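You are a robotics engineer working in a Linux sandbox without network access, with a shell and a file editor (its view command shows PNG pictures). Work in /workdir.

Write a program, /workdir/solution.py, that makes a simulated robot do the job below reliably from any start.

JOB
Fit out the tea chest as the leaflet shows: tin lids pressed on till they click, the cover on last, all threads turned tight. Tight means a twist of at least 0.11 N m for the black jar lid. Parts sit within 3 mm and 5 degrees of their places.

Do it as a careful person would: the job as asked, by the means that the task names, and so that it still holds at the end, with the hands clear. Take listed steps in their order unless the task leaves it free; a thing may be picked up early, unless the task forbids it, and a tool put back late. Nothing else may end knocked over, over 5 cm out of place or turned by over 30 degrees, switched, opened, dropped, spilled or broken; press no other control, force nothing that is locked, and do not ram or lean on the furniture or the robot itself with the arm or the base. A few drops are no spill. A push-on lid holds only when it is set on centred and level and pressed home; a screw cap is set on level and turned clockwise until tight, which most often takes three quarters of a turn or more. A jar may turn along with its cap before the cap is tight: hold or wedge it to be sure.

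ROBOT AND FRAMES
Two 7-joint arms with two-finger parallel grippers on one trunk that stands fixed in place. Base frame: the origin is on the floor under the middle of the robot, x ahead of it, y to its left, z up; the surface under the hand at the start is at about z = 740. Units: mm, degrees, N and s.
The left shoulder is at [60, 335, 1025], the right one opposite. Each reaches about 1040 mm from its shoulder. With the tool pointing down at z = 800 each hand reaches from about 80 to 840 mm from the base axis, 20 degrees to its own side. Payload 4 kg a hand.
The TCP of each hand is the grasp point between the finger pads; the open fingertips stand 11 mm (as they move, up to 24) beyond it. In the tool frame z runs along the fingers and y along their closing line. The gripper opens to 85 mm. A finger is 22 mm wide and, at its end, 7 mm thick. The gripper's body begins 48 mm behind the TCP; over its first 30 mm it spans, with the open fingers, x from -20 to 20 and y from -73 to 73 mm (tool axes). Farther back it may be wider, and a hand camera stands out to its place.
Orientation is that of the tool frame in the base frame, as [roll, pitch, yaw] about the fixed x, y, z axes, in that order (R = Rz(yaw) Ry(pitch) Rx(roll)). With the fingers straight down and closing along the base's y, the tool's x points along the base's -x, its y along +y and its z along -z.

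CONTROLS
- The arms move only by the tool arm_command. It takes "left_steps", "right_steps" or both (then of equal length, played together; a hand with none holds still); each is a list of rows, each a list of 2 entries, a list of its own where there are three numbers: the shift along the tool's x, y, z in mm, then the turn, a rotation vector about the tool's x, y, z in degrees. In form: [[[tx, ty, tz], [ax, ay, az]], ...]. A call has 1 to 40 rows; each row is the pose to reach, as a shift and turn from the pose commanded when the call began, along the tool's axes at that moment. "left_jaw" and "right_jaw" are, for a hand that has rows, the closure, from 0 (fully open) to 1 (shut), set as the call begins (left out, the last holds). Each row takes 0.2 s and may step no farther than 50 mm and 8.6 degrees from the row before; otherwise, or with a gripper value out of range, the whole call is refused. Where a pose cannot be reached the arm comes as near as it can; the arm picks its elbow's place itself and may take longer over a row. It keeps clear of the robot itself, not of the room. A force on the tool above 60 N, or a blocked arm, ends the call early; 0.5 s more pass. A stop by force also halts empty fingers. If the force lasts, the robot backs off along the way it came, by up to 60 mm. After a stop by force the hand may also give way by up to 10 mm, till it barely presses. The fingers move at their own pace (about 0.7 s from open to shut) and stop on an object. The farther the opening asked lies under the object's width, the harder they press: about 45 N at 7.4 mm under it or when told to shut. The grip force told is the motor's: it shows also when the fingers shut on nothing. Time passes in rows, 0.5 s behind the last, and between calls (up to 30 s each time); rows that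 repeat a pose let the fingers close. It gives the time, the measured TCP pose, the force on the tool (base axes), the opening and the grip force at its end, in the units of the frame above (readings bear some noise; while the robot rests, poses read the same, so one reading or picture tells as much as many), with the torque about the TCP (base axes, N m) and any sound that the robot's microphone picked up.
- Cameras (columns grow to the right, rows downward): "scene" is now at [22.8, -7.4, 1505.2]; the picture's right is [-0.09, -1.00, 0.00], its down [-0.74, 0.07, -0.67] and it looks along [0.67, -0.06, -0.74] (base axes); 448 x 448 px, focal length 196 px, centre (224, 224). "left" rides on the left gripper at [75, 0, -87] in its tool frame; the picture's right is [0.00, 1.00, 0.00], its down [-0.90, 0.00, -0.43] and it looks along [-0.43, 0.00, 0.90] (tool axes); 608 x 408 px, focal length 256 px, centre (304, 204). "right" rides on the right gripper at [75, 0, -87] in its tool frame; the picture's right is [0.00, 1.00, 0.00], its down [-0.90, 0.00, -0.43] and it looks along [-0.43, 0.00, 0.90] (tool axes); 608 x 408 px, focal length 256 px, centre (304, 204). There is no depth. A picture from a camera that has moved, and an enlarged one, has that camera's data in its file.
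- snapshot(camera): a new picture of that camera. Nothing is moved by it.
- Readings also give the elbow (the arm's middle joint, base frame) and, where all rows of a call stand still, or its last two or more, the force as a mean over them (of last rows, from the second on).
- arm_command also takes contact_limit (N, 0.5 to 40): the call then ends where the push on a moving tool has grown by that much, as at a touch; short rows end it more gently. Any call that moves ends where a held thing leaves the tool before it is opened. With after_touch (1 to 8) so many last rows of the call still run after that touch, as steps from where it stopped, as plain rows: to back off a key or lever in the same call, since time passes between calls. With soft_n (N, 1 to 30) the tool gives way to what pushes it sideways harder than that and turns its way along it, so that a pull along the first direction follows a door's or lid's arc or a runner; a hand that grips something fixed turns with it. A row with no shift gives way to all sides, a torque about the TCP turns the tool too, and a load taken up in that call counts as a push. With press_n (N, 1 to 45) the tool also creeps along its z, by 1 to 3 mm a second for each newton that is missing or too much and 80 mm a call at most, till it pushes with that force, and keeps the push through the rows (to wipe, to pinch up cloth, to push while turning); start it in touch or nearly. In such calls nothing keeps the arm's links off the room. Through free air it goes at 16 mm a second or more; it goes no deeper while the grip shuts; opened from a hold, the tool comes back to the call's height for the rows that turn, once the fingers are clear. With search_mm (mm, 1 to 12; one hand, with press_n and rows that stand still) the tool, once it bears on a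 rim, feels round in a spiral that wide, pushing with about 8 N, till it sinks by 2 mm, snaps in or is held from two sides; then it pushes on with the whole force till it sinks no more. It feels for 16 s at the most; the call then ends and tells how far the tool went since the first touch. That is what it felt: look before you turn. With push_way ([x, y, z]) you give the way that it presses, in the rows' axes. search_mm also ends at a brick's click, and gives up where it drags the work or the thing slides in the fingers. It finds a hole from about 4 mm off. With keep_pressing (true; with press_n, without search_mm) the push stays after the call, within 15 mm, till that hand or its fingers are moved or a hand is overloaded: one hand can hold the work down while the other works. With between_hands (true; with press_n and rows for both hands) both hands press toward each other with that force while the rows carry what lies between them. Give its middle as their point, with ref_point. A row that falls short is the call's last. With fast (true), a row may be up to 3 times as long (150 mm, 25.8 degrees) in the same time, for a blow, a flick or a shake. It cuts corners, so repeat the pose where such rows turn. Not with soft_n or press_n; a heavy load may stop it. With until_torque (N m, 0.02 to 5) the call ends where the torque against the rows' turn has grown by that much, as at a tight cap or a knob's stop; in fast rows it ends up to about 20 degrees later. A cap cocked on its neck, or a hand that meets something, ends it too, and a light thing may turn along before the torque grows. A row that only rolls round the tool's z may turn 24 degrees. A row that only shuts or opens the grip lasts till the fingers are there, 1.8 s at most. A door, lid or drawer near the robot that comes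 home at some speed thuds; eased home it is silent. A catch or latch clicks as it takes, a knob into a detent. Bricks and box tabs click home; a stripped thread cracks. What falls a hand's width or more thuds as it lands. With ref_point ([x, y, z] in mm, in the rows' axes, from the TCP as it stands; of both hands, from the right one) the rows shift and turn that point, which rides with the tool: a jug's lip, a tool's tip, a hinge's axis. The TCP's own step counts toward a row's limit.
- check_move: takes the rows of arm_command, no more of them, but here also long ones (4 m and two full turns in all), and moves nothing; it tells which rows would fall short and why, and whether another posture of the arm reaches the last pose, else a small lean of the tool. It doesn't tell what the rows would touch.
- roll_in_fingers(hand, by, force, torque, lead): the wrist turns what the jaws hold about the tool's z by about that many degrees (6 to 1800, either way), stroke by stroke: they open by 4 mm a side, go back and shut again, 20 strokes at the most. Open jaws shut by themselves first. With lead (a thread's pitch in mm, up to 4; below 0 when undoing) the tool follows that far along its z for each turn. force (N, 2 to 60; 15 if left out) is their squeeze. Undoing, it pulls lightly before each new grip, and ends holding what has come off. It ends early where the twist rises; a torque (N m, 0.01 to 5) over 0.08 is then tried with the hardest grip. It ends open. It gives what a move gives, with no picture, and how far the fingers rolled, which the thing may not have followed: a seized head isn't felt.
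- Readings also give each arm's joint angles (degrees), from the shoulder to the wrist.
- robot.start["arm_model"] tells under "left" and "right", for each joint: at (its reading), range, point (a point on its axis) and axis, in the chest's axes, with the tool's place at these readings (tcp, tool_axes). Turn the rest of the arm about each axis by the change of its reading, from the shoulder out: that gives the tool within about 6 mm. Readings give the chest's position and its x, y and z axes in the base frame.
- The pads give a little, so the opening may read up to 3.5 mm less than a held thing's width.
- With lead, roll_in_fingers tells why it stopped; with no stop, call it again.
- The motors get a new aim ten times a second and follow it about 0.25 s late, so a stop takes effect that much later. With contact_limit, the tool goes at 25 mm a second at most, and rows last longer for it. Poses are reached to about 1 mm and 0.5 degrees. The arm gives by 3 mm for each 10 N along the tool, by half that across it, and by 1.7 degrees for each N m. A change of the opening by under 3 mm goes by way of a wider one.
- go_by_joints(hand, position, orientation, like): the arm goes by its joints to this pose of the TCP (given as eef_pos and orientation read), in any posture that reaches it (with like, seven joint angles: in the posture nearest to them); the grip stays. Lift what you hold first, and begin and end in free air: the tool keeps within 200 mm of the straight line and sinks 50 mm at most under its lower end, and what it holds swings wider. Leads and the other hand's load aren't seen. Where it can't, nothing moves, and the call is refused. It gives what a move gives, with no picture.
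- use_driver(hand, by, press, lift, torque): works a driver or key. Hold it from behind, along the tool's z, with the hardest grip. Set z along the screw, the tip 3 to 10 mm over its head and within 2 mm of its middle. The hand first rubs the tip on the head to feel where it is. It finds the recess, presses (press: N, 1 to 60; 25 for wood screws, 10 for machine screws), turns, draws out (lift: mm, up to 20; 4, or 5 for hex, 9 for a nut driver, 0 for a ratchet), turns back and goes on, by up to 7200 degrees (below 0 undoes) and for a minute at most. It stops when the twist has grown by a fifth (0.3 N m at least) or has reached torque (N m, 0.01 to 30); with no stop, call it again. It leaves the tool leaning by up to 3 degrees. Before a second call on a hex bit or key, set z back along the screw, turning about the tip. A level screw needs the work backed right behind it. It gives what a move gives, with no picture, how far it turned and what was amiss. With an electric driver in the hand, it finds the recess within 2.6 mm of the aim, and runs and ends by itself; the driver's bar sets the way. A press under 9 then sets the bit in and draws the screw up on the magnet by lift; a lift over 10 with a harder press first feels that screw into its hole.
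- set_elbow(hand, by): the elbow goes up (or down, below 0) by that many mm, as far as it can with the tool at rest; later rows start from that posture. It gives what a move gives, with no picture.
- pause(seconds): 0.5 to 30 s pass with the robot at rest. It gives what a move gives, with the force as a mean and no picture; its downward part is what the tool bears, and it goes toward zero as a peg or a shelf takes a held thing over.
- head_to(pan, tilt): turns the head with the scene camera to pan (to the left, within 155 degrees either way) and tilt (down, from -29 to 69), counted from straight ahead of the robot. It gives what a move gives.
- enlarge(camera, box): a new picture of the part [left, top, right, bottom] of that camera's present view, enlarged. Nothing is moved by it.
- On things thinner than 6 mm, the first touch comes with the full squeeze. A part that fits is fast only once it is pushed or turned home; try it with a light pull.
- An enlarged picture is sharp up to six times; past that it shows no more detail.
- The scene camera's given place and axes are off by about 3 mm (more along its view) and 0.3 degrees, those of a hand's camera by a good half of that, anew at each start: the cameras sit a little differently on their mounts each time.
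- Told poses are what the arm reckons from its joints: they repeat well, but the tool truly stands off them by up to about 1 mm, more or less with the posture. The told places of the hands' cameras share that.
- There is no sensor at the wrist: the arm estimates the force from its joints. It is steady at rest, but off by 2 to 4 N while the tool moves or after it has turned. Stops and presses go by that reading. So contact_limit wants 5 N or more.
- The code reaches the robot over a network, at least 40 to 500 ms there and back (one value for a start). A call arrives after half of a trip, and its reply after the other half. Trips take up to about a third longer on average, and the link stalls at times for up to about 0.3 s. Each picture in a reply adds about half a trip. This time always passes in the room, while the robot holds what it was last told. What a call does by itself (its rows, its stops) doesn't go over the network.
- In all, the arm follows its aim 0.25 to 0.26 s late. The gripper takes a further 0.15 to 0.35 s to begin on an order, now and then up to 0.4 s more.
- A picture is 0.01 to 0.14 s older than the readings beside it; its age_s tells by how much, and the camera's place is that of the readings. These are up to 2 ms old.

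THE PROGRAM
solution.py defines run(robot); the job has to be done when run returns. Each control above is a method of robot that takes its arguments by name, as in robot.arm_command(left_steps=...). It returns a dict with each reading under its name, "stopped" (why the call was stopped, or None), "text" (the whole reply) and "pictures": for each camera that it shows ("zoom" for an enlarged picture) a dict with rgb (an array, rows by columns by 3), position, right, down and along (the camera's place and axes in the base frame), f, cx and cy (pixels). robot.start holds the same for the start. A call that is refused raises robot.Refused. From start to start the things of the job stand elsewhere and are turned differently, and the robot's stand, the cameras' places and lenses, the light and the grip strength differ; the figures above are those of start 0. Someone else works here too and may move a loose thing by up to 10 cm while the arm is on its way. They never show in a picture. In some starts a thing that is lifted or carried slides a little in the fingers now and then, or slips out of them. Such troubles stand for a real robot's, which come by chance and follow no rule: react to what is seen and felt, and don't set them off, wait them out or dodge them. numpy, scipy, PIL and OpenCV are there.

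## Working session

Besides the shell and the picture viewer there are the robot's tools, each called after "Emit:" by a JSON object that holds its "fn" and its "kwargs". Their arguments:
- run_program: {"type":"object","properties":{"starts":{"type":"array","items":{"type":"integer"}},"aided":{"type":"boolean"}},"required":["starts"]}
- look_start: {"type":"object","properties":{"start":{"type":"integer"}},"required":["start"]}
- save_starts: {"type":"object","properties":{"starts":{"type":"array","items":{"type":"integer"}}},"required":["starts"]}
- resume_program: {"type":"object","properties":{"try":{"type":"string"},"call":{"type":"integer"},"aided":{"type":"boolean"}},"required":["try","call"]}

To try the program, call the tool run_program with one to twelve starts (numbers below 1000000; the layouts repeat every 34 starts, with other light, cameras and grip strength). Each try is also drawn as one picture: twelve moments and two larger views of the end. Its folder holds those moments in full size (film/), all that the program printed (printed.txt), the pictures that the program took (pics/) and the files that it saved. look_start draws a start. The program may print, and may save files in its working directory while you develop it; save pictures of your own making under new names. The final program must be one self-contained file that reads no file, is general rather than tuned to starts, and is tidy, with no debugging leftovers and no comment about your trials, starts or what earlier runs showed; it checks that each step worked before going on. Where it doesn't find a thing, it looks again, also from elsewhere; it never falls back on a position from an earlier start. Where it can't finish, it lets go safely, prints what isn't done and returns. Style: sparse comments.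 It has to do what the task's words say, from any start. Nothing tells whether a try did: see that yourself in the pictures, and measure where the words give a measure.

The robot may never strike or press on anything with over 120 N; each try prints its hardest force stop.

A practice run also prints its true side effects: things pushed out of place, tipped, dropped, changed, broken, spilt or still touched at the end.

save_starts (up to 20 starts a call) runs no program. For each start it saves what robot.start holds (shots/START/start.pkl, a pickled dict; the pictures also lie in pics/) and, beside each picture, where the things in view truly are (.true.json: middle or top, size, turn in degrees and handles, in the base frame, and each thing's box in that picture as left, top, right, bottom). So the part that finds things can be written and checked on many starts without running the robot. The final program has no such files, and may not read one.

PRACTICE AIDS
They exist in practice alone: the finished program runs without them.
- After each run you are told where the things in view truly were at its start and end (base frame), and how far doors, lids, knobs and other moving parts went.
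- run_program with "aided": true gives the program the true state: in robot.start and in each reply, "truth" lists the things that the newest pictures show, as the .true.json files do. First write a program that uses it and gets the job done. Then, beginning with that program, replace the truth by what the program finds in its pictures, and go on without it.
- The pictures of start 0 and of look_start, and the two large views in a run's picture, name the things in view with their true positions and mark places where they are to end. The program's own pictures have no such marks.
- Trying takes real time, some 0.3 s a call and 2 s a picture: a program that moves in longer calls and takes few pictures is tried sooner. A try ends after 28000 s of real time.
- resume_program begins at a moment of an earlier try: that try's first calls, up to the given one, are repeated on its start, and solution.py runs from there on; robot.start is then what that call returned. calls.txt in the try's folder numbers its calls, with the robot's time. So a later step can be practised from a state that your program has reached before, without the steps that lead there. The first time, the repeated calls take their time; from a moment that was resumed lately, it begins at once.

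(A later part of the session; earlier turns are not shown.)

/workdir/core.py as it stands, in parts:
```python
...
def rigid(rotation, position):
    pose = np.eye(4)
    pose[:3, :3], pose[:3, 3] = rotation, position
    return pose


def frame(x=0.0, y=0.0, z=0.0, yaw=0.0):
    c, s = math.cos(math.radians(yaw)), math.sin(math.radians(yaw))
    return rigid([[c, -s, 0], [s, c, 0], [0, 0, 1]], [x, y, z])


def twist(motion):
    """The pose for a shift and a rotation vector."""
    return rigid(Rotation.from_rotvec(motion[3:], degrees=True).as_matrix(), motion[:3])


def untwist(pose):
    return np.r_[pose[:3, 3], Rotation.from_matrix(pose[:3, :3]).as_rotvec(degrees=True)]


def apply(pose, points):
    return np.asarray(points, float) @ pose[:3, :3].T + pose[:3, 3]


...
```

Emit:
{"fn": "run_program", "kwargs": {"starts": [4], "aided": true}}

```text
start 4: the program ran to its end; ended at 428 s after 241 calls; force stops 0; side effects: none; picture: runs/007_start4/film.png
truly, at the start (base frame, mm): tea chest middle [572.0, 83.0, 764.0], turned -88.0 degrees; long divider middle [577.0, 291.0, 767.0], turned -111.0 degrees; short divider middle [538.0, 306.0, 767.0], turned -111.0 degrees; short divider middle [499.0, 321.0, 767.0], turned -111.0 degrees; green tea tin middle [514.0, -273.0, 770.0], turned 50.0 degrees; red tea tin middle [710.0, -83.0, 770.0], turned 165.0 degrees; blue tea tin middle [785.0, -250.0, 770.0], turned -112.0 degrees; yellow tea tin middle [588.0, -149.0, 770.0], turned 116.0 degrees; honey jar middle [464.0, -179.0, 770.0], turned 143.0 degrees; drip cup middle [610.0, 468.0, 765.0], turned 92.0 degrees; strainer basket middle [700.0, 329.0, 762.0], turned -63.0 degrees; chest cover middle [904.0, 188.0, 774.0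], turned -23.0 degrees; green tin lid middle [645.0, -400.0, 747.0], turned 43.0 degrees; red tin lid middle [693.0, -165.0, 747.0], turned 0.0 degrees; blue tin lid middle [673.0, -241.0, 747.0], turned 154.0 degrees; yellow tin lid middle [544.0, -488.0, 747.0], turned -176.0 degrees
truly, at the end (base frame, mm): tea chest middle [572.0, 83.0, 764.0], turned -88.0 degrees; long divider middle [573.0, 83.0, 769.0], turned -88.0 degrees; short divider middle [571.0, 115.0, 769.0], turned 1.0 degrees; short divider middle [573.0, 53.0, 769.0], turned -178.0 degrees; green tea tin middle [514.0, -273.0, 770.0], turned 50.0 degrees; red tea tin middle [710.0, -83.0, 770.0], turned 165.0 degrees; yellow tea tin middle [520.0, -199.0, 770.0], turned 117.0 degrees; honey jar middle [541.0, 85.0, 780.0], turned -88.0 degrees; drip cup middle [543.0, 20.0, 775.0], turned 92.0 degrees; strainer basket middle [543.0, 20.0, 790.0], turned -103.0 degrees; chest cover middle [904.0, 188.0, 774.0], turned -23.0 degrees; green tin lid middle [645.0, -400.0, 747.0], turned 43.0 degrees; red tin lid middle [693.0, -165.0, 747.0], turned 0.0 degrees; blue tin lid middle [673.0, -241.0, 747.0], turned 154.0 degrees; yellow tin lid middle [544.0, -488.0, 747.0], turned -176.0 degrees; black jar lid middle [541.0, 85.0, 809.0], turned 134.0 degrees
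 "solution.py", line 887, in run
    Job(robot).run()
    ~~~~~~~~~~~~~~^^
  File "solution.py", line 882, in run
    self.install(thing)
    ~~~~~~~~~~~~^^^^^^^
  File "solution.py", line 850, in install
    self.pick(thing, plan)
    ~~~~~~~~~^^^^^^^^^^^^^
  File "solution.py", line 813, in pick
    raise Trouble('it is not between the fingers')
<run_path>.Trouble: it is not between the fingers
```

```bash
cd /workdir; grep -v '^  #' runs/007_start4/log.txt | cut -c1-150 | sed 's/, /,/g; s/-0\.0\([],]\)/0\1/g; s/\b0\.0\([],]\)/0\1/g'
```

```text
    fit0 p-1 fingers d [-1.55,0.94,0.3,0,0,0] at [-1.0,-1.6,-0.1] 0.0 share 0.97 n 72  0.0s
    fit1 p-1 fingers d [-0.3,-0.89,3.73,0,0,0] at [-0.8,-0.3,3.8] -0.0 share 0.99 n 72  0.0s
    fit2 p9 tea chest d [-0.15,0.53,0,0,0,-0.28] at [572.5,83.2,740.0] -88.3 share 0.89 n 226  0.2s
PLAN long divider 5.7 left 0
    fit3 p10 long divider d [-0.32,0.72,0,0,0,-0.52] at [577.8,291.0,748.0] -111.5 share 1.00 n 134  0.1s
    fit4 p11 long divider d [0.48,0.05,0.43,0,0,0] at [577.7,290.6,748.4] -111.5 share 0.97 n 93  0.1s
    fit5 p12 long divider d [-0.32,0.46,0.05,0,0,0.03] at [578.2,290.7,748.5] -111.5 share 0.97 n 61  0.0s
    fit6 p13 long divider HELD d [-0.02,0.03,-0.17,0,0.19,-0.05] at [577.9,290.3,828.0] -111.5 share 0.92 n 61  0.0s
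    fit7 p14 long divider HELD d [0.03,0.05,0.05,0,0.22,-0.07] at [572.0,83.0,827.7] -88.1 share 1.00 n 61  0.0s
    fit8 p15 tea chest d [-0.07,0.22,-0.26,0,0,-0.03] at [572.7,83.2,739.7] -88.3 share 0.97 n 164  0.1s
    fit9 p16 long divider HELD d [0.02,0.05,0.02,0,0.28,-0.09] at [573.1,83.2,791.8] -88.1 share 1.00 n 61  0.0s
    fit10 p17 tea chest d [-0.06,-0.02,0.33,0,0,0] at [572.7,83.3,740.1] -88.3 share 1.00 n 146  0.1s
LOWERED [ 0.3 -0.4  0.2  0.1 -0.  -0.1]
    fit11 p18 tea chest d [0.12,-0.26,-0.07,0,0,0.01] at [572.5,83.2,740.0] -88.3 share 0.88 n 203  0.1s
    fit12 p19 long divider d [-0.28,0.37,0,0,0,0.21] at [572.8,83.5,750.0] -88.1 share 1.00 n 134  0.1s
RESULT long divider [-0.3  0.4  0.  -0.   0.   0.2]
PLAN left short divider 7.4 left 0
    fit13 p20 left short divider d [-0.2,0.46,0,0,0,-0.48] at [538.5,306.0,748.0] -111.5 share 1.00 n 90  0.1s
    fit14 p21 left short divider d [0.04,0.08,0.14,0,0,-0.01] at [538.6,305.9,748.1] -111.5 share 0.98 n 85  0.0s
    fit15 p22 left short divider d [0.03,0.01,0.11,0,0,0.01] at [538.6,305.9,748.2] -111.5 share 1.00 n 51  0.0s
    fit16 p23 left short divider HELD d [-0.04,0.01,0.42,0,0.55,0.04] at [538.7,305.7,828.6] -111.4 share 1.00 n 52  0.0s
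    fit17 p24 left short divider HELD d [-0.04,0.01,0.43,0,0.67,0.05] at [571.9,114.2,828.6] 1.7 share 0.92 n 52  0.0s
    fit18 p25 tea chest d [0.1,0.2,-0.06,0,0,-0.04] at [572.7,83.1,739.9] -88.3 share 0.99 n 207  0.1s
    fit19 p26 left short divider HELD d [-0.11,0,0.39,0,0.65,0.06] at [572.2,113.4,793.4] 1.7 share 0.94 n 52  0.0s
    fit20 p27 tea chest d [0.25,0.07,0.19,0,0,0.02] at [572.7,82.8,740.1] -88.3 share 1.00 n 173  0.1s
LOWERED [0.4 0.2 0.  0.  0.2 0.2]
    fit21 p28 tea chest d [-0.39,-0.07,-0.03,0,0,-0.04] at [572.7,83.2,740.1] -88.4 share 1.00 n 214  0.1s
    fit22 p29 left short divider d [0.59,-0.5,0,0,0,0.06] at [572.4,113.7,750.1] 1.7 share 1.00 n 90  0.0s
RESULT left short divider [ 0.6 -0.5  0.   0.   0.   0.1]
PLAN right short divider 5.0 left 0
    fit23 p30 left short divider d [-0.75,0.44,0,0,0,-0.54] at [499.7,321.5,748.0] -111.5 share 1.00 n 90  0.1s
    fit24 p31 left short divider d [0.06,0,0.11,0,0,0.02] at [499.7,321.5,748.1] -111.5 share 0.93 n 57  0.0s
    fit25 p32 left short divider d [-0.1,0.16,0.05,0,0,-0.01] at [499.8,321.5,748.2] -111.5 share 0.96 n 25  0.0s
    fit26 p33 left short divider HELD d [-0.17,0,0.29,0,0.17,0.01] at [500.2,321.5,828.5] -111.5 share 0.68 n 25  0.0s
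    fit27 p34 left short divider HELD d [-0.07,-0.03,0.28,0,0.28,0.01] at [573.9,52.4,827.9] -178.4 share 0.60 n 25  0.0s
    fit28 p35 tea chest d [0.07,0.29,-0.14,0,0,0.04] at [573.0,83.2,740.0] -88.3 share 0.92 n 189  0.1s
    fit29 p36 left short divider HELD d [-0.23,-0.04,0.38,0,0.25,0.01] at [574.7,52.2,792.5] -178.4 share 0.92 n 25  0.0s
    fit30 p37 tea chest d [-0.19,-0.43,0.41,0,0,-0.02] at [572.5,83.3,740.4] -88.3 share 0.98 n 173  0.1s
LOWERED [ 0.7  0.6  0.6 -0.1 -0.   0.2]
    fit31 p38 tea chest d [0.16,-0.19,-0.19,0,0,0] at [572.3,83.2,740.2] -88.3 share 0.99 n 217  0.1s
    fit32 p39 left short divider d [0.46,-0.47,0,0,0,-0.24] at [573.7,51.7,750.2] 1.4 share 1.00 n 90  0.0s
RESULT right short divider [ 0.5 -0.5  0.   0.   0.  -0.2]
PLAN honey jar 6.3 left 0
    fit33 p40 honey jar d [0.22,-0.43,0,0,0,-1.34] at [464.1,-178.5,740.0] 141.7 share 0.63 n 176  0.1s
    fit34 p41 honey jar d [0.15,0.37,-0.18,0,0,-0.6] at [463.7,-178.7,739.8] 141.1 share 0.67 n 177  0.1s
    fit35 p42 honey jar d [0.15,0.25,0.02,0,0,0.04] at [463.5,-178.8,739.8] 141.1 share 0.70 n 161  0.1s
    fit36 p43 honey jar HELD d [0.09,-0.07,0,-0.02,-0.43,0.61] at [463.1,-178.4,827.6] 141.7 share 0.78 n 160  0.0s
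    fit37 p44 honey jar HELD d [0.32,-0.09,-0.21,-0.05,-0.65,0.69] at [541.3,81.5,827.5] -87.7 share 0.78 n 160  0.0s
    fit38 p45 tea chest d [0.06,0.39,-0.36,0,0,-0.04] at [572.7,83.1,739.8] -88.4 share 0.72 n 207  0.1s
    fit39 p46 honey jar HELD d [0.37,-0.08,-0.25,-0.02,-0.69,0.39] at [541.7,80.9,791.8] -88.0 share 0.76 n 160  0.1s
    fit40 p47 tea chest d [0.08,-0.09,0.14,0,0,0.06] at [572.6,83.1,740.0] -88.3 share 0.86 n 185  0.1s
LOWERED [-0.7  0.5  0.5 -0.2  0.2  0.1]
    fit41 p48 tea chest d [-0.24,0.08,0.09,0,0,0] at [572.7,83.3,740.1] -88.3 share 0.96 n 206  0.1s
    fit42 p49 honey jar d [0.27,1.14,0,0,0,4.05] at [542.9,82.2,750.1] -84.3 share 0.81 n 137  0.1s
RESULT honey jar [ 0.3  1.1 -0.  -0.   0.   4. ]
PLAN drip cup 5.8 left 0
    fit43 p50 drip cup d [-0.26,-0.34,0,0,0,0] at [610.3,467.8,740.0] 92.0 share 0.99 n 144  0.1s
    fit44 p51 drip cup d [0.09,0.1,0.33,0,0,0] at [610.2,467.8,740.3] 92.0 share 0.92 n 144  0.1s
    fit45 p52 drip cup d [0.16,-0.34,0.12,0,0,0] at [610.6,468.0,740.5] 92.0 share 0.83 n 136  0.1s
    fit46 p53 drip cup HELD d [-0.02,0,0,-0.01,-0.04,0] at [609.9,468.3,827.9] 92.0 share 0.82 n 136  0.0s
    fit47 p54 drip cup HELD d [-0.23,0.03,0.27,-0.01,0.19,0] at [543.4,20.6,828.9] 91.6 share 0.76 n 136  0.0s
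    fit48 p55 tea chest d [0.19,0.28,-0.29,0,0,-0.03] at [573.0,83.1,739.8] -88.4 share 0.83 n 152  0.1s
    fit49 p56 drip cup HELD d [-0.21,0.03,0.24,-0.02,0.2,0] at [544.3,20.7,792.0] 91.6 share 0.76 n 136  0.0s
    fit50 p57 tea chest d [0.15,-0.17,0.16,0,0,-0.01] at [572.8,83.0,739.9] -88.4 share 0.82 n 128  0.1s
LOWERED [-0.4  0.  -0.1  0.2  0.1  0.1]
    fit51 p58 tea chest d [-0.21,-0.03,0.21,0,0,0.03] at [572.8,83.2,740.1] -88.3 share 1.00 n 147  0.1s
    fit52 p59 drip cup d [0.79,-0.15,0,0,0,0] at [543.5,19.5,750.1] -88.3 share 0.99 n 144  0.1s
RESULT drip cup [ 0.8 -0.2  0.   0.  -0.  -0. ]
PLAN black jar lid 25.9 right 15
    fit53 p60 black jar lid d [-0.29,0.53,0,0,0,0] at [751.7,-3.5,740.0] -0.0 share 0.94 n 154  0.1s
    fit54 p61 black jar lid d [-0.33,-0.16,-1.0,0,0,0] at [751.4,-3.6,739.0] -0.0 share 0.95 n 154  0.1s
    fit55 p62 black jar lid d [-0.15,0.17,-0.25,0,0,0] at [751.2,-3.5,738.7] -0.0 share 0.95 n 126  0.1s
    fit56 p63 black jar lid HELD d [0,0.02,-0.15,-0.01,-0.38,0] at [750.2,-3.9,827.5] 0.0 share 0.98 n 126  0.0s
    fit57 p64 black jar lid HELD d [0.04,0.09,-0.43,0,-0.33,0] at [542.1,82.6,827.3] 50.7 share 0.90 n 126  0.0s
    fit58 p65 tea chest d [-0.55,-1.08,-0.77,0,0,0.14] at [571.7,83.7,739.4] -88.2 share 1.00 n 140  0.1s
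    fit59 p66 honey jar d [-3.77,0,0,0,0,-1.92] at [541.5,86.2,749.4] -86.1 share 0.23 n 132 BAD 0.1s
    fit60 p67 black jar lid HELD d [0.01,0.04,-0.32,0,-0.39,0] at [541.9,82.7,814.1] 50.9 share 0.95 n 126  0.0s
    fit61 p68 tea chest d [0.08,0.2,-0.15,0,0,0.01] at [571.9,83.6,739.2] -88.2 share 1.00 n 134  0.1s
    fit62 p69 honey jar d [1.7,-0.01,0,0,0,-1.11] at [542.2,80.7,749.2] -85.3 share 0.26 n 140 BAD 0.1s
LOWERED [ 1.1  0.1 -4.7  0.   0.1  0.1]
SCREWED [ -9.6  10.7 -18.4   0.5  -0.   60.2]
    fit63 p70 tea chest d [-0.24,0.09,0.19,0,0,-0.01] at [572.0,83.9,739.4] -88.2 share 0.99 n 208  0.1s
    fit64 p71 black jar lid d [-3.14,-1.49,0,0,0,0] at [540.4,85.6,798.4] -84.2 share 0.93 n 138  0.1s
RESULT black jar lid [-3.1 -1.5 -0.   0.   0.   0. ]
PLAN strainer 6.7 left 0
    fit65 p72 strainer d [-0.14,0.48,0,0,0,0] at [700.4,329.3,740.0] -63.0 share 1.00 n 144  0.1s
    fit66 p73 strainer d [-0.36,-0.07,0.27,0,0,0] at [700.1,329.6,740.3] -63.0 share 0.99 n 144  0.1s
    fit67 p74 strainer d [0.22,0.29,0.17,0,0,0] at [700.5,329.6,740.4] -63.0 share 0.99 n 132  0.1s
    fit68 p75 strainer HELD d [0.14,0.02,0.01,0,0.43,0] at [700.2,330.7,827.5] -63.0 share 0.99 n 132  0.0s
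    fit69 p76 strainer HELD d [-0.15,0.01,0.1,0.02,-0.28,0] at [542.5,19.7,830.0] -103.0 share 1.00 n 132  0.0s
    fit70 p77 tea chest d [0.42,0.66,0.17,0,0,-0.19] at [572.7,83.5,739.6] -88.4 share 0.83 n 148  0.1s
    fit71 p78 drip cup d [-0.06,0.31,0,0,0,0] at [543.6,19.9,749.6] -88.4 share 0.65 n 144  0.1s
    fit72 p79 strainer HELD d [-0.16,0,0.11,0.02,-0.26,0] at [543.4,19.2,804.2] -103.1 share 0.99 n 132  0.0s
    fit73 p80 tea chest d [0.27,-0.03,0.32,0,0,-0.02] at [572.6,83.2,739.9] -88.4 share 0.87 n 124  0.1s
    fit74 p81 drip cup d [-0.37,-0.19,0,0,0,0] at [543.3,20.0,749.9] -88.4 share 0.56 n 144  0.1s
LOWERED [-1.   0.2 -1.3  0.1  0.1 -0.3]
    fit75 p82 tea chest d [-0.27,0.02,-0.03,0,0,0.03] at [572.6,83.5,739.9] -88.4 share 1.00 n 139  0.1s
    fit76 p83 strainer d [1.19,-0.19,0,0,0,0] at [543.2,19.1,766.9] -88.4 share 0.88 n 144  0.0s
RESULT strainer [ 1.2 -0.2  0.   0.  -0.  -0. ]
PLAN yellow tin 11.6 right 0
    fit77 p84 yellow tin d [-0.25,0.57,0,0,0,0] at [587.6,-149.5,740.0] 116.0 share 1.00 n 72  0.1s
    fit78 p85 yellow tin d [1.52,0.21,-0.01,0,0,0] at [586.7,-148.2,740.0] 116.0 share 0.00 n 72 BAD 0.0s
TROUBLE it is not between the fingers
Traceback (most recent call last):
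  File "solution.py",line 952,in run
    try: _run(_Robot(robot))
         ~~~~^^^^^^^^^^^^^^^
  File "solution.py",line 887,in run
    Job(robot).run()
    ~~~~~~~~~~~~~~^^
  File "solution.py",line 882,in run
    self.install(thing)
    ~~~~~~~~~~~~^^^^^^^
  File "solution.py",line 850,in install
    self.pick(thing,plan)
    ~~~~~~~~~^^^^^^^^^^^^^
  File "solution.py",line 813,in pick
    raise Trouble('it is not between the fingers')
<run_path>.Trouble: it is not between the fingers
```

View /workdir/runs/007_start4/film.png

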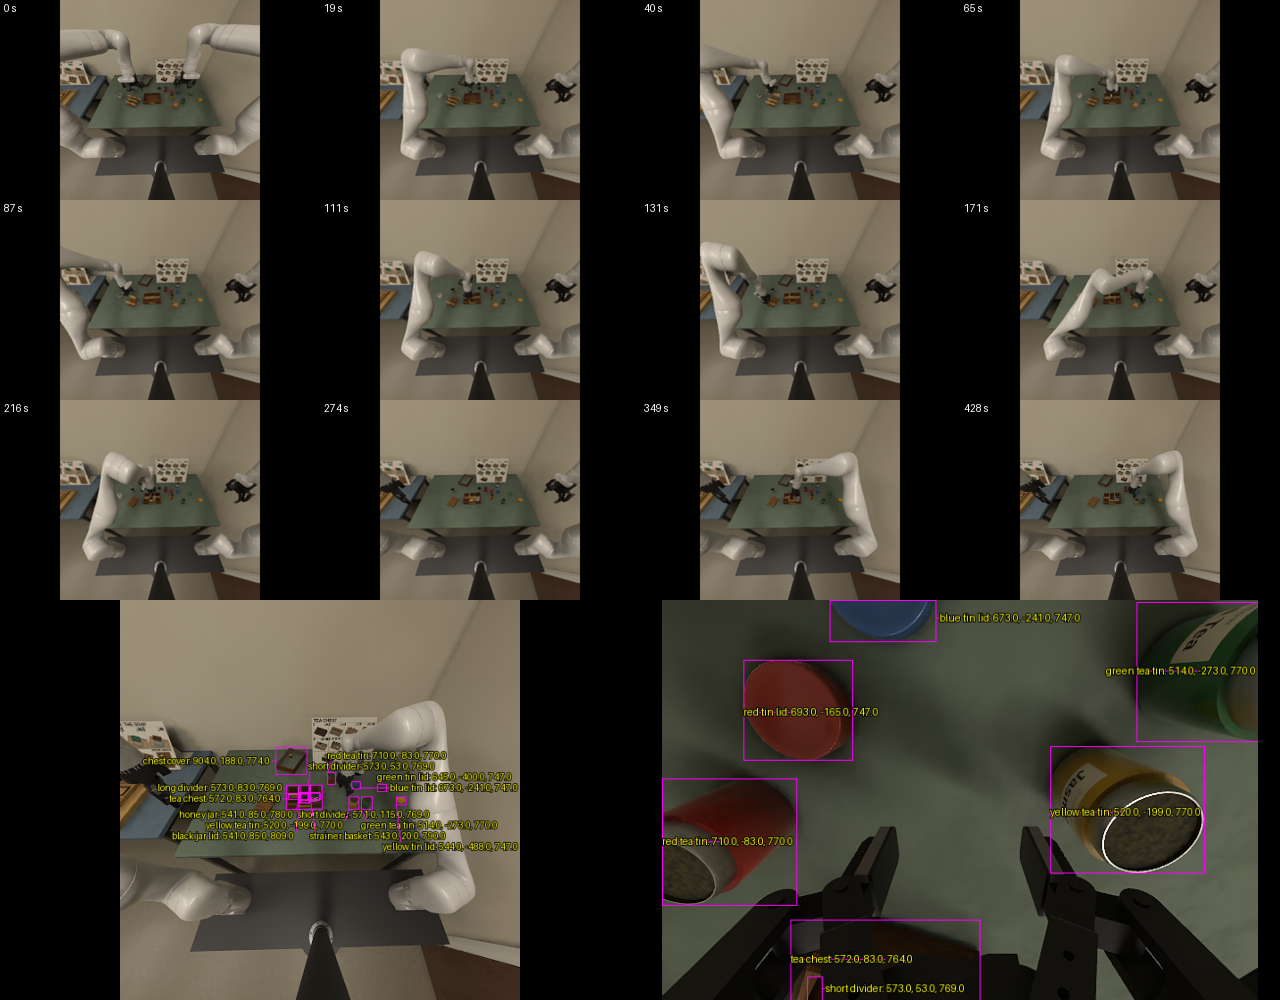

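```bash
cd /workdir && cat > tmp/lg.sh <<'E'
#!/bin/sh
# lg.sh run from-regex to-regex
sed -n "/$2/,/$3/p" runs/$1/log.txt | sed 's/, /,/g; s/-0\.0\([],]\)/0\1/g; s/\b0\.0\([],]\)/0\1/g; s/ 0\.[0-9]s$//; s/^ *//; s/contact_limit/cl/' | cut -c1-${4:-400}
E
chmod +x tmp/lg.sh; tmp/lg.sh 007_start4 'PLAN honey' 'PLAN drip' | grep -v ^fit;  tmp/lg.sh 007_start4 'PLAN black' 'PLAN strainer' | grep -v ^fit; python3 - <<'E'
import pickle
d=pickle.load(open('runs/007_start4/dev.pkl','rb'))
for n,kw,r in d['calls']:
    if n=='roll_in_fingers': print(r['text']); print(r.keys())
E
```

```text
PLAN honey jar 6.3 left 0
#105 t171.0 l  13 {'jaw': 0.25} [464.0,-179.4,865.2] F [0.4,0.6,0.6] w 64.0 0.2 q [-3,50,2,73,-15]
#107 t173.6 l  4  [463.9,-178.4,835.0] F [0,0.4,2.3] w 64.0 0.1 q [-3,52,3,69,-14]
#108 t176.3 l  9 {'cl': 9} [464.2,-178.5,800.8] F [-0.5,-3.1,-0.8] w 64.0 0.0 q [-3,54,3,65,-14]
#110 t178.3 l  2  [464.5,-178.8,801.3] F [0.2,-1.7,-0.5] w 64.0 0.0 q [-3,54,3,65,-14]
#111 t179.7 l  2  [462.8,-179.4,800.7] F [-1.4,-0.6,-2.1] w 64.0 0.1 q [-3,54,3,65,-14]
#112 t181.1 l  2  [463.9,-177.9,800.8] F [0.2,-2.3,-2.0] w 64.0 0.0 q [-3,54,3,65,-14]
#113 t182.5 l  2  [463.8,-179.1,800.6] F [0.3,-1.4,-2.6] w 64.0 0.0 q [-3,53,3,66,-14]
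#114 t184.2 l  1 {'jaw': 0.53} [463.9,-179.1,800.8] F [0.2,-1.5,-2.0] w 50.8 41.3 q [-3,53,3,66,-14]
#116 t187.5 l  8  [463.9,-179.0,889.0] F [-1.7,-0.8,-4.3] w 50.8 40.7 q [-3,47,3,77,-13]
#118 t193.6 l  22  [541.2,83.1,888.6] F [-0.3,-2.4,-2.6] w 50.8 40.9 q [26,81,-19,62,-103]
#121 t197.0 l  6  [541.3,83.4,852.8] F [-0.3,-0.7,-2.5] w 50.8 41.3 q [25,83,-20,57,-102]
#122 t198.4 l  2  [541.5,82.0,853.5] F [0,-0.4,-2.4] w 50.8 41.1 q [25,83,-20,57,-102]
#123 t199.7 l  2  [542.1,83.8,853.5] F [0.7,-1.8,-3.6] w 50.8 41.2 q [25,82,-20,58,-102]
#124 t201.1 l  2  [541.6,82.0,852.9] F [-0.1,-1.6,-4.4] w 50.8 41.5 q [25,82,-20,58,-102]
#127 t203.8 l  2  [542.0,82.5,852.2] F [0.6,-2.3,-5.3] w 50.8 41.0 q [25,82,-20,58,-102]
#128 t205.2 l  2  [541.0,83.3,852.4] F [-0.8,-1.7,-2.6] w 50.8 41.0 q [25,83,-20,57,-102]
#129 t206.5 l  2  [541.0,83.2,852.3] F [-0.7,-1.8,-3.4] w 50.8 41.3 q [25,83,-20,58,-103]
#130 t207.8 l  2  [542.1,81.9,853.1] F [-0.6,-1.7,-4.3] w 50.8 40.8 q [25,83,-20,57,-102]
#131 t212.4 l  18 {'cl': 9} [542.0,82.2,811.0] F [-1.0,-0.5,-1.3] w 50.8 40.6 q [24,85,-22,52,-101] TOUCH
LOWERED [-0.7  0.5  0.5 -0.2  0.2  0.1]
#132 t214.0 l  1 {'jaw': 0.34} [541.6,82.2,811.2] F [-0.1,-0.4,-0.2] w 56.0 0.0 q [24,85,-22,52,-101]
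#133 t215.9 l  5  [542.2,82.3,840.7] F [-0.4,0.4,-1.5] w 56.0 0.1 q [25,84,-20,56,-102]
#134 t218.1 l  6 {'jaw': 0.0} [542.4,82.3,875.9] F [-0.3,0.5,-0.9] w 84.8 0.0 q [26,81,-19,60,-103]
RESULT honey jar [ 0.3  1.1 -0.  -0.   0.   4. ]
PLAN drip cup 5.8 left 0
PLAN black jar lid 25.9 right 15
#167 t273.9 l  20  [328.1,480.2,1087.8] F [-0.9,1.6,-0.3] w 85.2 0.0 q [51,100,1,81,-110]
#168 t280.0 r  23 {'jaw': 0.32} [746.5,-4.5,865.7] F [-1.5,0.6,-2.0] w 58.4 0.1 q [-7,38,6,64,2]
#170 t282.5 r  4  [746.2,-4.5,835.8] F [-1.8,1.5,-1.7] w 58.0 0.1 q [-7,41,6,60,2]
#171 t286.7 r  16 {'cl': 9} [746.6,-4.6,767.7] F [0.7,-1.8,-1.3] w 58.0 0.0 q [-7,44,6,53,2]
#173 t288.8 r  2  [746.5,-4.3,767.0] F [0,-1.2,-1.4] w 58.0 0.0 q [-7,44,6,52,2]
#174 t290.1 r  2  [747.3,-6.9,767.3] F [0.2,-0.3,-1.5] w 58.4 0.1 q [-7,44,6,52,2]
#175 t291.5 r  2  [747.1,-5.9,765.4] F [1.2,-0.5,-0.6] w 58.0 0.0 q [-7,44,6,52,2]
#176 t292.8 r  2  [747.5,-5.9,767.1] F [1.6,0.4,-2.2] w 58.4 0.1 q [-7,44,6,53,2]
#177 t295.1 r  1 {'jaw': 0.6} [747.4,-6.0,766.9] F [1.9,0.4,-2.3] w 43.2 40.9 q [-7,44,6,52,2]
#179 t298.4 r  8  [746.4,-6.2,856.2] F [0.7,-2.0,-1.7] w 43.2 40.7 q [-7,40,6,62,3]
#181 t302.6 r  13  [541.4,78.4,856.4] F [2.7,-1.5,1.0] w 43.2 41.1 q [-24,74,10,48,36]
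#185 t306.7 r  5  [540.2,78.3,842.9] F [0.4,-1.0,0.7] w 43.2 40.9 q [-24,75,11,47,37]
#186 t308.1 r  2  [541.6,78.5,842.4] F [0.5,-2.2,0.8] w 43.2 41.0 q [-24,74,10,47,37]
#187 t309.5 r  2  [541.6,78.4,842.8] F [0.8,-2.3,1.2] w 43.2 41.4 q [-24,74,11,47,37]
#188 t310.9 r  2  [541.4,78.0,843.0] F [0.6,-1.1,1.2] w 43.2 41.3 q [-24,74,10,47,37]
#192 t314.2 r  2  [540.3,78.1,841.9] F [0.8,-1.4,0.8] w 43.2 40.9 q [-24,75,11,47,37]
#193 t315.6 r  2  [542.1,78.7,840.9] F [1.9,-1.6,1.3] w 43.2 41.6 q [-24,74,11,47,37]
#194 t316.9 r  2  [541.3,78.2,842.1] F [0.1,-1.7,0.6] w 43.2 41.4 q [-24,75,11,47,37]
#195 t318.4 r  2  [541.2,78.2,841.6] F [0.3,-2.5,1.6] w 43.2 40.9 q [-24,75,11,47,37]
#196 t321.0 r  9 {'cl': 9} [541.6,77.9,831.6] F [-0.8,0,-1.7] w 43.2 41.1 q [-24,75,11,45,37] TOUCH
LOWERED [ 1.1  0.1 -4.7  0.   0.1  0.1]
#197 t348.8 r roll_in_fingers 0 {'by': 900,'torque': 0.16,'lead': 3} [549.9,62.5,842.1] F [1.8,0.2,-3.9] w 0.0 31.5 q [-10,75,-5,47,-9] fingers rolled: 240.0 strokes: 2 stopped: the grip shut on nothing
SCREWED [ -9.6  10.7 -18.4   0.5  -0.   60.2]
#198 t350.7 r  1 {'jaw': 0.41} [549.5,63.0,842.3] F [1.3,1.5,-4.2] w 50.4 0.0 q [-10,75,-4,47,-9]
#199 t352.6 r  5  [549.9,62.8,872.4] F [1.5,-1.0,-3.5] w 50.4 0.0 q [-10,73,-5,51,-10]
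#200 t354.7 r  6 {'jaw': 0.0} [550.3,62.5,906.7] F [-0.2,1.9,-3.2] w 85.2 0.2 q [-10,71,-5,55,-11]
RESULT black jar lid [-3.1 -1.5 -0.   0.   0.   0. ]
PLAN strainer 6.7 left 0
clock: 348.8
left_eef_pos: [328.2, 480.2, 1087.8]
left_orientation: [-179.9, 0.3, 138.6]
left_force: [-0.7, 0.4, 0.1]
left_mean force: [-0.55, 0.47, 0.17]
left_torque: [-0.13, -0.07, 0.02]
left_width: 85.2
left_finger_force: 0.1
left_joint angles: [23.4, -2.7, 51.6, 100.5, 1.8, 81.2, -110.7]
left_elbow: [48.9, 343.0, 1444.8]
right_eef_pos: [549.9, 62.5, 842.1]
right_orientation: [-166.5, -7.1, 20.0]
right_force: [1.8, 0.2, -3.9]
right_mean force: [2.14, -1.02, -2.52]
right_torque: [-0.02, 0.18, -0.09]
right_width: 0.0
right_finger_force: 31.5
right_joint angles: [27.4, 47.7, -10.5, 75.5, -5.0, 47.2, -9.9]
right_elbow: [337.9, -192.2, 1309.0]
chest position: [-0.1, -0.0, 1024.8]
chest axes: [[1.0, 0.0, 0.0], [0.0, 1.0, 0.0], [0.0, 0.0, 1.0]]
head pan, tilt: [-1.0, 54.4]
fingers rolled: 240.0
strokes: 2
stopped: the grip shut on nothing
dict_keys(['stopped', 'text', 'clock', 'left_eef_pos', 'left_orientation', 'left_force', 'left_mean force', 'left_torque', 'left_width', 'left_finger_force', 'left_joint angles', 'left_elbow', 'right_eef_pos', 'right_orientation', 'right_force', 'right_mean force', 'right_torque', 'right_width', 'right_finger_force', 'right_joint angles', 'right_elbow', 'chest position', 'chest axes', 'head pan, tilt', 'fingers rolled', 'strokes', 'truth', 'pictures'])
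```

```bash
cd /workdir && cat > tmp/err.py <<'E'
import sys,pickle; sys.path.insert(0,'/workdir')
from core import *
d=pickle.load(open('runs/007_start4/dev.pkl','rb'))
def P(r,h): return rigid(Rotation.from_euler('xyz',r[h+'_orientation'],degrees=True).as_matrix(),r[h+'_eef_pos'])
aim={h:P(d['start'],h) for h in('left','right')}; last={h:np.zeros(3) for h in aim}
out=[]
for i,(n,kw,r) in enumerate(d['calls']):
    for h in aim:
        if h+'_steps' in kw:
            st=np.ravel(kw[h+'_steps'][-1]); aim[h]=aim[h]@twist(st)
            if r['stopped']: aim[h]=P(r,h); last[h]=np.zeros(3); continue
            e=P(r,h)[:3,3]-aim[h][:3,3]
            out.append((norm(st[:3]),norm(e-last[h]),*(e-last[h]),*e))
            if i<45: print(i+1,h[0],round(norm(st[:3]),1),np.round(e,1),np.round(untwist(inv(aim[h])@P(r,h))[3:],2))
            last[h]=e
        elif kw.get('hand')==h: aim[h]=P(r,h); last[h]=np.zeros(3)
o=np.array(out)
for lo,hi in((0,.01),(.01,.6),(.6,1),(1,1.5),(1.5,3),(3,40),(40,1000)):
    m=(o[:,0]>=lo)&(o[:,0]<hi); print(lo,hi,m.sum(),o[m,2:5].std(0).round(2),o[m,5:].std(0).round(2))
E
python3 tmp/err.py
```

```text
1 l 314.8 [-0.5 -0.2  0.6] [-0.2 -0.1 -0. ]
2 r 317.5 [-0.2  0.2 -0.4] [-0.2 -0.1 -0.2]
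12 l 506.1 [-0.3 -0.6 -0.7] [ 0.1 -0.3  0.2]
14 l 209.6 [-0.8 -0.1 -0.5] [ 0.2 -0.  -0. ]
16 l 30.0 [-0.6  0.1 -0.5] [ 0.1  -0.   -0.02]
17 l 42.8 [-0.5  0.2 -0.4] [ 0.1  -0.   -0.02]
19 l 0.6 [-0.3  0.6 -0.7] [ 0.2  -0.   -0.01]
20 l 0.9 [-0.4  0.2 -0.1] [-0.1   0.2  -0.03]
21 l 0.7 [-0.6 -0.3  0.5] [ 0.1   0.2  -0.04]
22 l 0.8 [-0.8  0.2 -0.1] [ 0.2   0.2  -0.06]
23 l 0.0 [ 0.1  0.2 -0. ] [ 0.1  -0.3  -0.06]
25 l 79.5 [-0.2 -0.2  0.4] [-0.2  -0.1  -0.06]
27 l 207.5 [-0.6 -0.3 -0.1] [ 0.07 -0.05 -0.26]
30 l 36.3 [-0.4  0.2 -0.8] [ 0.07 -0.05 -0.19]
31 l 0.9 [-0.2  0.1 -0.4] [ 0.14 -0.09  0.12]
32 l 0.5 [-0.1 -0.   0.2] [ 0.2  -0.14 -0.07]
33 l 0.6 [ 0.2 -0.1 -0.4] [ 0.27 -0.18 -0.25]
36 l 0.5 [ 0.3 -0.1  0.2] [ 0.07 -0.05 -0.19]
37 l 0.4 [ 0.3 -0.1 -0.2] [ 0.14 -0.09  0.12]
38 l 0.4 [-0.2 -0.2 -0.8] [ 0.2  -0.14 -0.06]
39 l 0.8 [-0.6 -0.2 -0.4] [ 0.27 -0.18 -0.25]
40 l 46.0 [ 0.2 -0.5  4. ] [ 0.27 -0.18 -0.15]
41 l 0.0 [ 0.1 -0.5  4. ] [ 0.27 -0.18 -0.25]
42 l 30.0 [ 0.  -0.3 -0.1] [-0.13 -0.08 -0.25]
43 l 35.0 [ 0.4 -0.  -0. ] [-0.23 -0.18 -0.25]
0 0.01 14 [0.3  0.29 0.14] [0.33 0.56 1.5 ]
0.01 0.6 19 [0.32 0.25 0.46] [0.47 0.43 0.83]
0.6 1 29 [0.37 0.57 0.43] [0.28 0.44 0.7 ]
1 1.5 15 [0.3  0.34 0.52] [0.42 0.77 0.63]
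1.5 3 5 [0.39 0.45 0.6 ] [0.56 0.64 1.32]
3 40 33 [0.35 0.31 0.92] [0.53 0.38 0.74]
40 1000 34 [0.63 0.43 1.4 ] [0.53 0.52 1.28]
```

```bash
cd /workdir && python3 - <<'E'
import pickle
d=pickle.load(open('runs/007_start4/dev.pkl','rb'))
for i,(n,kw,r) in enumerate(d['calls']):
    if 'contact_limit' in kw:
        h='left' if 'left_steps' in kw else 'right'
        print(i+1,r['stopped'],r[h+'_force'],[l for l in r['text'].split('\n') if not l.startswith(('left_','right_','chest','head','clock'))])
E
grep -n '#4[0-3] \|#7[0-3] ' runs/007_start4/log.txt
```

```text
17 None [-0.7, 1.1, 2.1] ["left joints allow a turn about the tool's z of: [110.0, -330.0]"]
40 None [-2.1, 0.6, 6.8] ["left joints allow a turn about the tool's z of: [150.0, -280.0]"]
49 None [1.6, -0.1, -0.6] ["left joints allow a turn about the tool's z of: [110.0, -340.0]"]
69 stopped in row 18 (left hand): the force on the tool changed by as much as was asked; the commanded pose now lies on the row's line, as far along as the tool got [-1.2, -0.6, 1.4] ["left joints allow a turn about the tool's z of: [240.0, -190.0]", "stopped in row 18 (left hand): the force on the tool changed by as much as was asked; the commanded pose now lies on the row's line, as far along as the tool got"]
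78 None [-0.6, 1.1, -0.7] ["left joints allow a turn about the tool's z of: [300.0, -160.0]"]
99 None [-2.3, 0.4, 7.8] ["left joints allow a turn about the tool's z of: [240.0, -180.0]"]
108 None [-0.5, -3.1, -0.8] ["left joints allow a turn about the tool's z of: [210.0, -180.0]"]
131 stopped in row 18 (left hand): the force on the tool changed by as much as was asked; the commanded pose now lies on the row's line, as far along as the tool got [-1.0, -0.5, -1.3] ["left joints allow a turn about the tool's z of: [340.0, -100.0]", "stopped in row 18 (left hand): the force on the tool changed by as much as was asked; the commanded pose now lies on the row's line, as far along as the tool got"]
140 None [-1.5, -0.8, -0.5] ["left joints allow a turn about the tool's z of: [290.0, -140.0]"]
161 stopped in row 18 (left hand): the force on the tool changed by as much as was asked; the commanded pose now lies on the row's line, as far along as the tool got [-0.4, 0.4, 1.0] ["left joints allow a turn about the tool's z of: [340.0, -90.0]", "stopped in row 18 (left hand): the force on the tool changed by as much as was asked; the commanded pose now lies on the row's line, as far along as the tool got"]
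171 None [0.7, -1.8, -1.3] ["right joints allow a turn about the tool's z of: [200.0, -190.0]"]
196 stopped in row 9 (right hand): the force on the tool changed by as much as was asked; the commanded pose now lies on the row's line, as far along as the tool got [-0.8, 0.0, -1.7] ["right joints allow a turn about the tool's z of: [260.0, -170.0]", "stopped in row 9 (right hand): the force on the tool changed by as much as was asked; the commanded pose now lies on the row's line, as far along as the tool got"]
207 None [-0.4, 0.1, 1.4] ["left joints allow a turn about the tool's z of: [330.0, -70.0]"]
230 stopped in row 16 (left hand): the force on the tool changed by as much as was asked; the commanded pose now lies on the row's line, as far along as the tool got [1.3, 0.6, 0.3] ["left joints allow a turn about the tool's z of: [330.0, -90.0]", "stopped in row 16 (left hand): the force on the tool changed by as much as was asked; the commanded pose now lies on the row's line, as far along as the tool got"]
240 None [-0.8, -0.8, 0.6] ["right joints allow a turn about the tool's z of: [130.0, -300.0]"]
34:  #40 t62.7 l  18 {'contact_limit': 9} [573.1, 83.3, 793.9] F [-2.1, 0.6, 6.8] w 8.0 41.9 q [-14, 77, 14, 53, 52]
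36:  #41 t64.9 l  1 {'jaw': 0.84} [573.0, 83.3, 793.9] F [-0.5, -1.3, -0.4] w 13.6 0.1 q [-14, 77, 14, 53, 52]
37:  #42 t66.9 l  5  [572.9, 83.5, 819.8] F [-0.1, -1.0, -0.1] w 13.6 0.2 q [-14, 76, 13, 57, 53]
38:  #43 t69.0 l  6 {'jaw': 0.0} [573.3, 83.8, 854.9] F [0.4, 0.0, 1.3] w 85.2 0.0 q [-15, 73, 12, 61, 53]
68:  #70 t112.5 l  1 {'jaw': 0.84} [551.6, 113.1, 794.5] F [-1.2, -1.0, 0.6] w 13.6 0.0 q [5, 86, -5, 47, -21]
69:  #71 t114.4 l  5  [551.8, 113.4, 824.0] F [-1.5, -0.5, -0.3] w 13.6 0.0 q [5, 85, -4, 51, -21]
70:  #72 t116.5 l  6 {'jaw': 0.0} [551.7, 113.4, 858.7] F [-0.7, -1.3, 0.6] w 85.2 0.0 q [5, 83, -4, 56, -22]
```

```bash
cd /workdir && cat > tmp/truth.py <<'E'
import json,glob,numpy as np
def truth(s):
    T={}
    for f in sorted(glob.glob(f'/workdir/shots/{s}/pics/*.true.json'),reverse=True):
        k=0
        for t in json.load(open(f))['things']:
            n=t['name']
            if n=='short divider':
                if 'scene' not in f: continue
                n+=str(k); k+=1
            T.setdefault(n,t)
    return T
E
cat > tmp/far.py <<'E'
import sys,pickle; sys.path.insert(0,'/workdir'); sys.path.insert(0,'/workdir/tmp')
from core import *
from truth import truth
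for s in range(20):
    T=truth(s); c=T['tea chest']; C=frame(*c['centre'][:2],740,c['yaw'])
    d=lambda p:round(min(norm(p[:2]-[60,333]),norm(p[:2]-[60,-333])))
    print(s,c['centre'][:2],c['yaw'],'jar',d(apply(C,[0,-31,0])),'cells',max(d(apply(C,[x,y,0])) for x in(-62,0,62) for y in(-31,31)),len(T),'far things',{n[:9]:d(np.array(t['centre'])) for n,t in T.items() if d(np.array(t['centre']))>700})
d=pickle.load(open('runs/007_start4/dev.pkl','rb'))
for t in d['calls'][-1][2]['truth']: print(t)
for t in d['calls'][201][2]['truth']: print(t)
E
python3 tmp/far.py | cut -c1-220
```

```text
0 [553.0, 33.0] -170.0 jar 557 cells 644 16 far things {'yellow te': 742, 'chest cov': 730}
1 [571.0, -76.0] -94.0 jar 546 cells 631 16 far things {'drip cup': 767, 'chest cov': 780}
2 [717.0, 47.0] -90.0 jar 688 cells 758 16 far things {'tea chest': 717, 'long divi': 733, 'green tea': 840, 'honey jar': 744, 'strainer ': 707, 'chest cov': 896, 'blue tin ': 701}
3 [696.0, 61.0] -93.0 jar 663 cells 741 16 far things {'green tea': 835, 'blue tea ': 826, 'chest cov': 851, 'black jar': 729}
4 [572.0, 83.0] -88.0 jar 543 cells 628 16 far things {'blue tea ': 730, 'chest cov': 856}
5 [600.0, 1.0] -88.0 jar 608 cells 660 16 far things {'honey jar': 764, 'chest cov': 755, 'blue tin ': 736}
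6 [593.0, -12.0] -15.0 jar 600 cells 686 16 far things {'strainer ': 766, 'chest cov': 836, 'yellow ti': 787}
7 [652.0, -54.0] 179.0 jar 669 cells 724 16 far things {'chest cov': 744}
8 [652.0, 88.0] 91.0 jar 669 cells 695 16 far things {'green tea': 715, 'blue tea ': 782, 'chest cov': 838}
9 [658.0, 16.0] -88.0 jar 650 cells 704 16 far things {'green tea': 726, 'red tea t': 726, 'honey jar': 811, 'strainer ': 812, 'chest cov': 890}
10 [626.0, 31.0] -96.0 jar 613 cells 670 16 far things {'honey jar': 749, 'chest cov': 807}
11 [651.0, 6.0] 18.0 jar 676 cells 737 16 far things {'chest cov': 765}
12 [561.0, 5.0] -3.0 jar 586 cells 639 16 far things {'yellow te': 735, 'chest cov': 815, 'blue tin ': 724}
13 [498.0, 64.0] 45.0 jar 544 cells 561 16 far things {'yellow te': 743, 'honey jar': 706, 'chest cov': 755}
14 [572.0, 86.0] -18.0 jar 573 cells 634 16 far things {'green tea': 746, 'red tea t': 724, 'chest cov': 802}
15 [567.0, 58.0] -176.0 jar 561 cells 646 16 far things {'honey jar': 755, 'drip cup': 745, 'chest cov': 763}
16 [585.0, 48.0] -6.0 jar 610 cells 667 16 far things {'blue tea ': 719, 'honey jar': 779, 'chest cov': 801}
17 [605.0, 48.0] 88.0 jar 643 cells 656 16 far things {'honey jar': 728, 'chest cov': 808}
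18 [584.0, 45.0] 2.0 jar 614 cells 667 16 far things {'yellow te': 761, 'chest cov': 818}
19 [651.0, -13.0] -88.0 jar 644 cells 700 16 far things {'honey jar': 782, 'drip cup': 848, 'chest cov': 806}
{'name': 'tea chest', 'centre': [572.0, 83.0, 764.0], 'size': [202.0, 140.0, 48.0], 'yaw': -88.0, 'tilt': 0, 'foot_top_z': [740.0, 788.0]}
{'name': 'long divider', 'centre': [573.0, 83.0, 769.0], 'size': [184.0, 8.0, 38.0], 'yaw': -88.0, 'tilt': 0, 'foot_top_z': [750.0, 788.0]}
{'name': 'short divider', 'centre': [571.0, 115.0, 769.0], 'size': [122.0, 8.0, 38.0], 'yaw': 1.0, 'tilt': 0, 'foot_top_z': [750.0, 788.0]}
{'name': 'short divider', 'centre': [573.0, 53.0, 769.0], 'size': [122.0, 8.0, 38.0], 'yaw': -178.0, 'tilt': 0, 'foot_top_z': [750.0, 788.0]}
{'name': 'green tea tin', 'centre': [514.0, -273.0, 770.0], 'size': [50.0, 50.0, 61.0], 'yaw': 50.0, 'tilt': 0, 'foot_top_z': [740.0, 801.0]}
{'name': 'red tea tin', 'centre': [710.0, -83.0, 770.0], 'size': [50.0, 50.0, 61.0], 'yaw': 165.0, 'tilt': 0, 'foot_top_z': [740.0, 801.0]}
{'name': 'blue tea tin', 'centre': [785.0, -250.0, 770.0], 'size': [50.0, 50.0, 61.0], 'yaw': -112.0, 'tilt': 0, 'foot_top_z': [740.0, 801.0]}
{'name': 'yellow tea tin', 'centre': [520.0, -199.0, 770.0], 'size': [50.0, 50.0, 61.0], 'yaw': 117.0, 'tilt': 0, 'foot_top_z': [740.0, 801.0]}
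{'name': 'honey jar', 'centre': [541.0, 85.0, 780.0], 'size': [50.0, 50.0, 61.0], 'yaw': -88.0, 'tilt': 0, 'foot_top_z': [750.0, 811.0]}
{'name': 'drip cup', 'centre': [543.0, 20.0, 775.0], 'size': [50.0, 50.0, 50.0], 'yaw': 92.0, 'tilt': 0, 'foot_top_z': [750.0, 800.0]}
{'name': 'strainer basket', 'centre': [543.0, 20.0, 790.0], 'size': [49.0, 49.0, 45.0], 'yaw': -103.0, 'tilt': 0, 'foot_top_z': [768.0, 813.0]}
{'name': 'chest cover', 'centre': [904.0, 188.0, 774.0], 'size': [202.0, 140.0, 69.0], 'yaw': -23.0, 'tilt': 0, 'foot_top_z': [740.0, 809.0]}
{'name': 'green tin lid', 'centre': [645.0, -400.0, 747.0], 'size': [51.0, 51.0, 15.0], 'yaw': 43.0, 'tilt': 0, 'foot_top_z': [740.0, 755.0]}
{'name': 'red tin lid', 'centre': [693.0, -165.0, 747.0], 'size': [51.0, 51.0, 15.0], 'yaw': 0.0, 'tilt': 0, 'foot_top_z': [740.0, 755.0]}
{'name': 'blue tin lid', 'centre': [673.0, -241.0, 747.0], 'size': [51.0, 51.0, 15.0], 'yaw': 154.0, 'tilt': 0, 'foot_top_z': [740.0, 755.0]}
{'name': 'yellow tin lid', 'centre': [544.0, -488.0, 747.0], 'size': [51.0, 51.0, 15.0], 'yaw': -176.0, 'tilt': 0, 'foot_top_z': [740.0, 755.0]}
{'name': 'tea chest', 'centre': [572.0, 83.0, 764.0], 'size': [202.0, 140.0, 48.0], 'yaw': -88.0, 'tilt': 0, 'foot_top_z': [740.0, 788.0]}
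{'name': 'long divider', 'centre': [573.0, 83.0, 769.0], 'size': [184.0, 8.0, 38.0], 'yaw': -88.0, 'tilt': 0, 'foot_top_z': [750.0, 788.0]}
{'name': 'short divider', 'centre': [571.0, 115.0, 769.0], 'size': [122.0, 8.0, 38.0], 'yaw': 1.0, 'tilt': 0, 'foot_top_z': [750.0, 788.0]}
{'name': 'short divider', 'centre': [573.0, 53.0, 769.0], 'size': [122.0, 8.0, 38.0], 'yaw': -178.0, 'tilt': 0, 'foot_top_z': [750.0, 788.0]}
{'name': 'green tea tin', 'centre': [514.0, -273.0, 770.0], 'size': [50.0, 50.0, 61.0], 'yaw': 50.0, 'tilt': 0, 'foot_top_z': [740.0, 801.0]}
{'name': 'red tea tin', 'centre': [710.0, -83.0, 770.0], 'size': [50.0, 50.0, 61.0], 'yaw': 165.0, 'tilt': 0, 'foot_top_z': [740.0, 801.0]}
{'name': 'blue tea tin', 'centre': [785.0, -250.0, 770.0], 'size': [50.0, 50.0, 61.0], 'yaw': -112.0, 'tilt': 0, 'foot_top_z': [740.0, 801.0]}
{'name': 'yellow tea tin', 'centre': [588.0, -149.0, 770.0], 'size': [50.0, 50.0, 61.0], 'yaw': 116.0, 'tilt': 0, 'foot_top_z': [740.0, 801.0]}
{'name': 'honey jar', 'centre': [541.0, 85.0, 780.0], 'size': [50.0, 50.0, 61.0], 'yaw': -88.0, 'tilt': 0, 'foot_top_z': [750.0, 811.0]}
{'name': 'drip cup', 'centre': [543.0, 20.0, 775.0], 'size': [50.0, 50.0, 50.0], 'yaw': 92.0, 'tilt': 0, 'foot_top_z': [750.0, 800.0]}
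{'name': 'strainer basket', 'centre': [700.0, 329.0, 762.0], 'size': [49.0, 49.0, 45.0], 'yaw': -63.0, 'tilt': 0, 'foot_top_z': [740.0, 785.0]}
{'name': 'chest cover', 'centre': [904.0, 188.0, 774.0], 'size': [202.0, 140.0, 69.0], 'yaw': -23.0, 'tilt': 0, 'foot_top_z': [740.0, 809.0]}
{'name': 'green tin lid', 'centre': [645.0, -400.0, 747.0], 'size': [51.0, 51.0, 15.0], 'yaw': 43.0, 'tilt': 0, 'foot_top_z': [740.0, 755.0]}
{'name': 'red tin lid', 'centre': [693.0, -165.0, 747.0], 'size': [51.0, 51.0, 15.0], 'yaw': 0.0, 'tilt': 0, 'foot_top_z': [740.0, 755.0]}
{'name': 'blue tin lid', 'centre': [673.0, -241.0, 747.0], 'size': [51.0, 51.0, 15.0], 'yaw': 154.0, 'tilt': 0, 'foot_top_z': [740.0, 755.0]}
{'name': 'yellow tin lid', 'centre': [544.0, -488.0, 747.0], 'size': [51.0, 51.0, 15.0], 'yaw': -176.0, 'tilt': 0, 'foot_top_z': [740.0, 755.0]}
```

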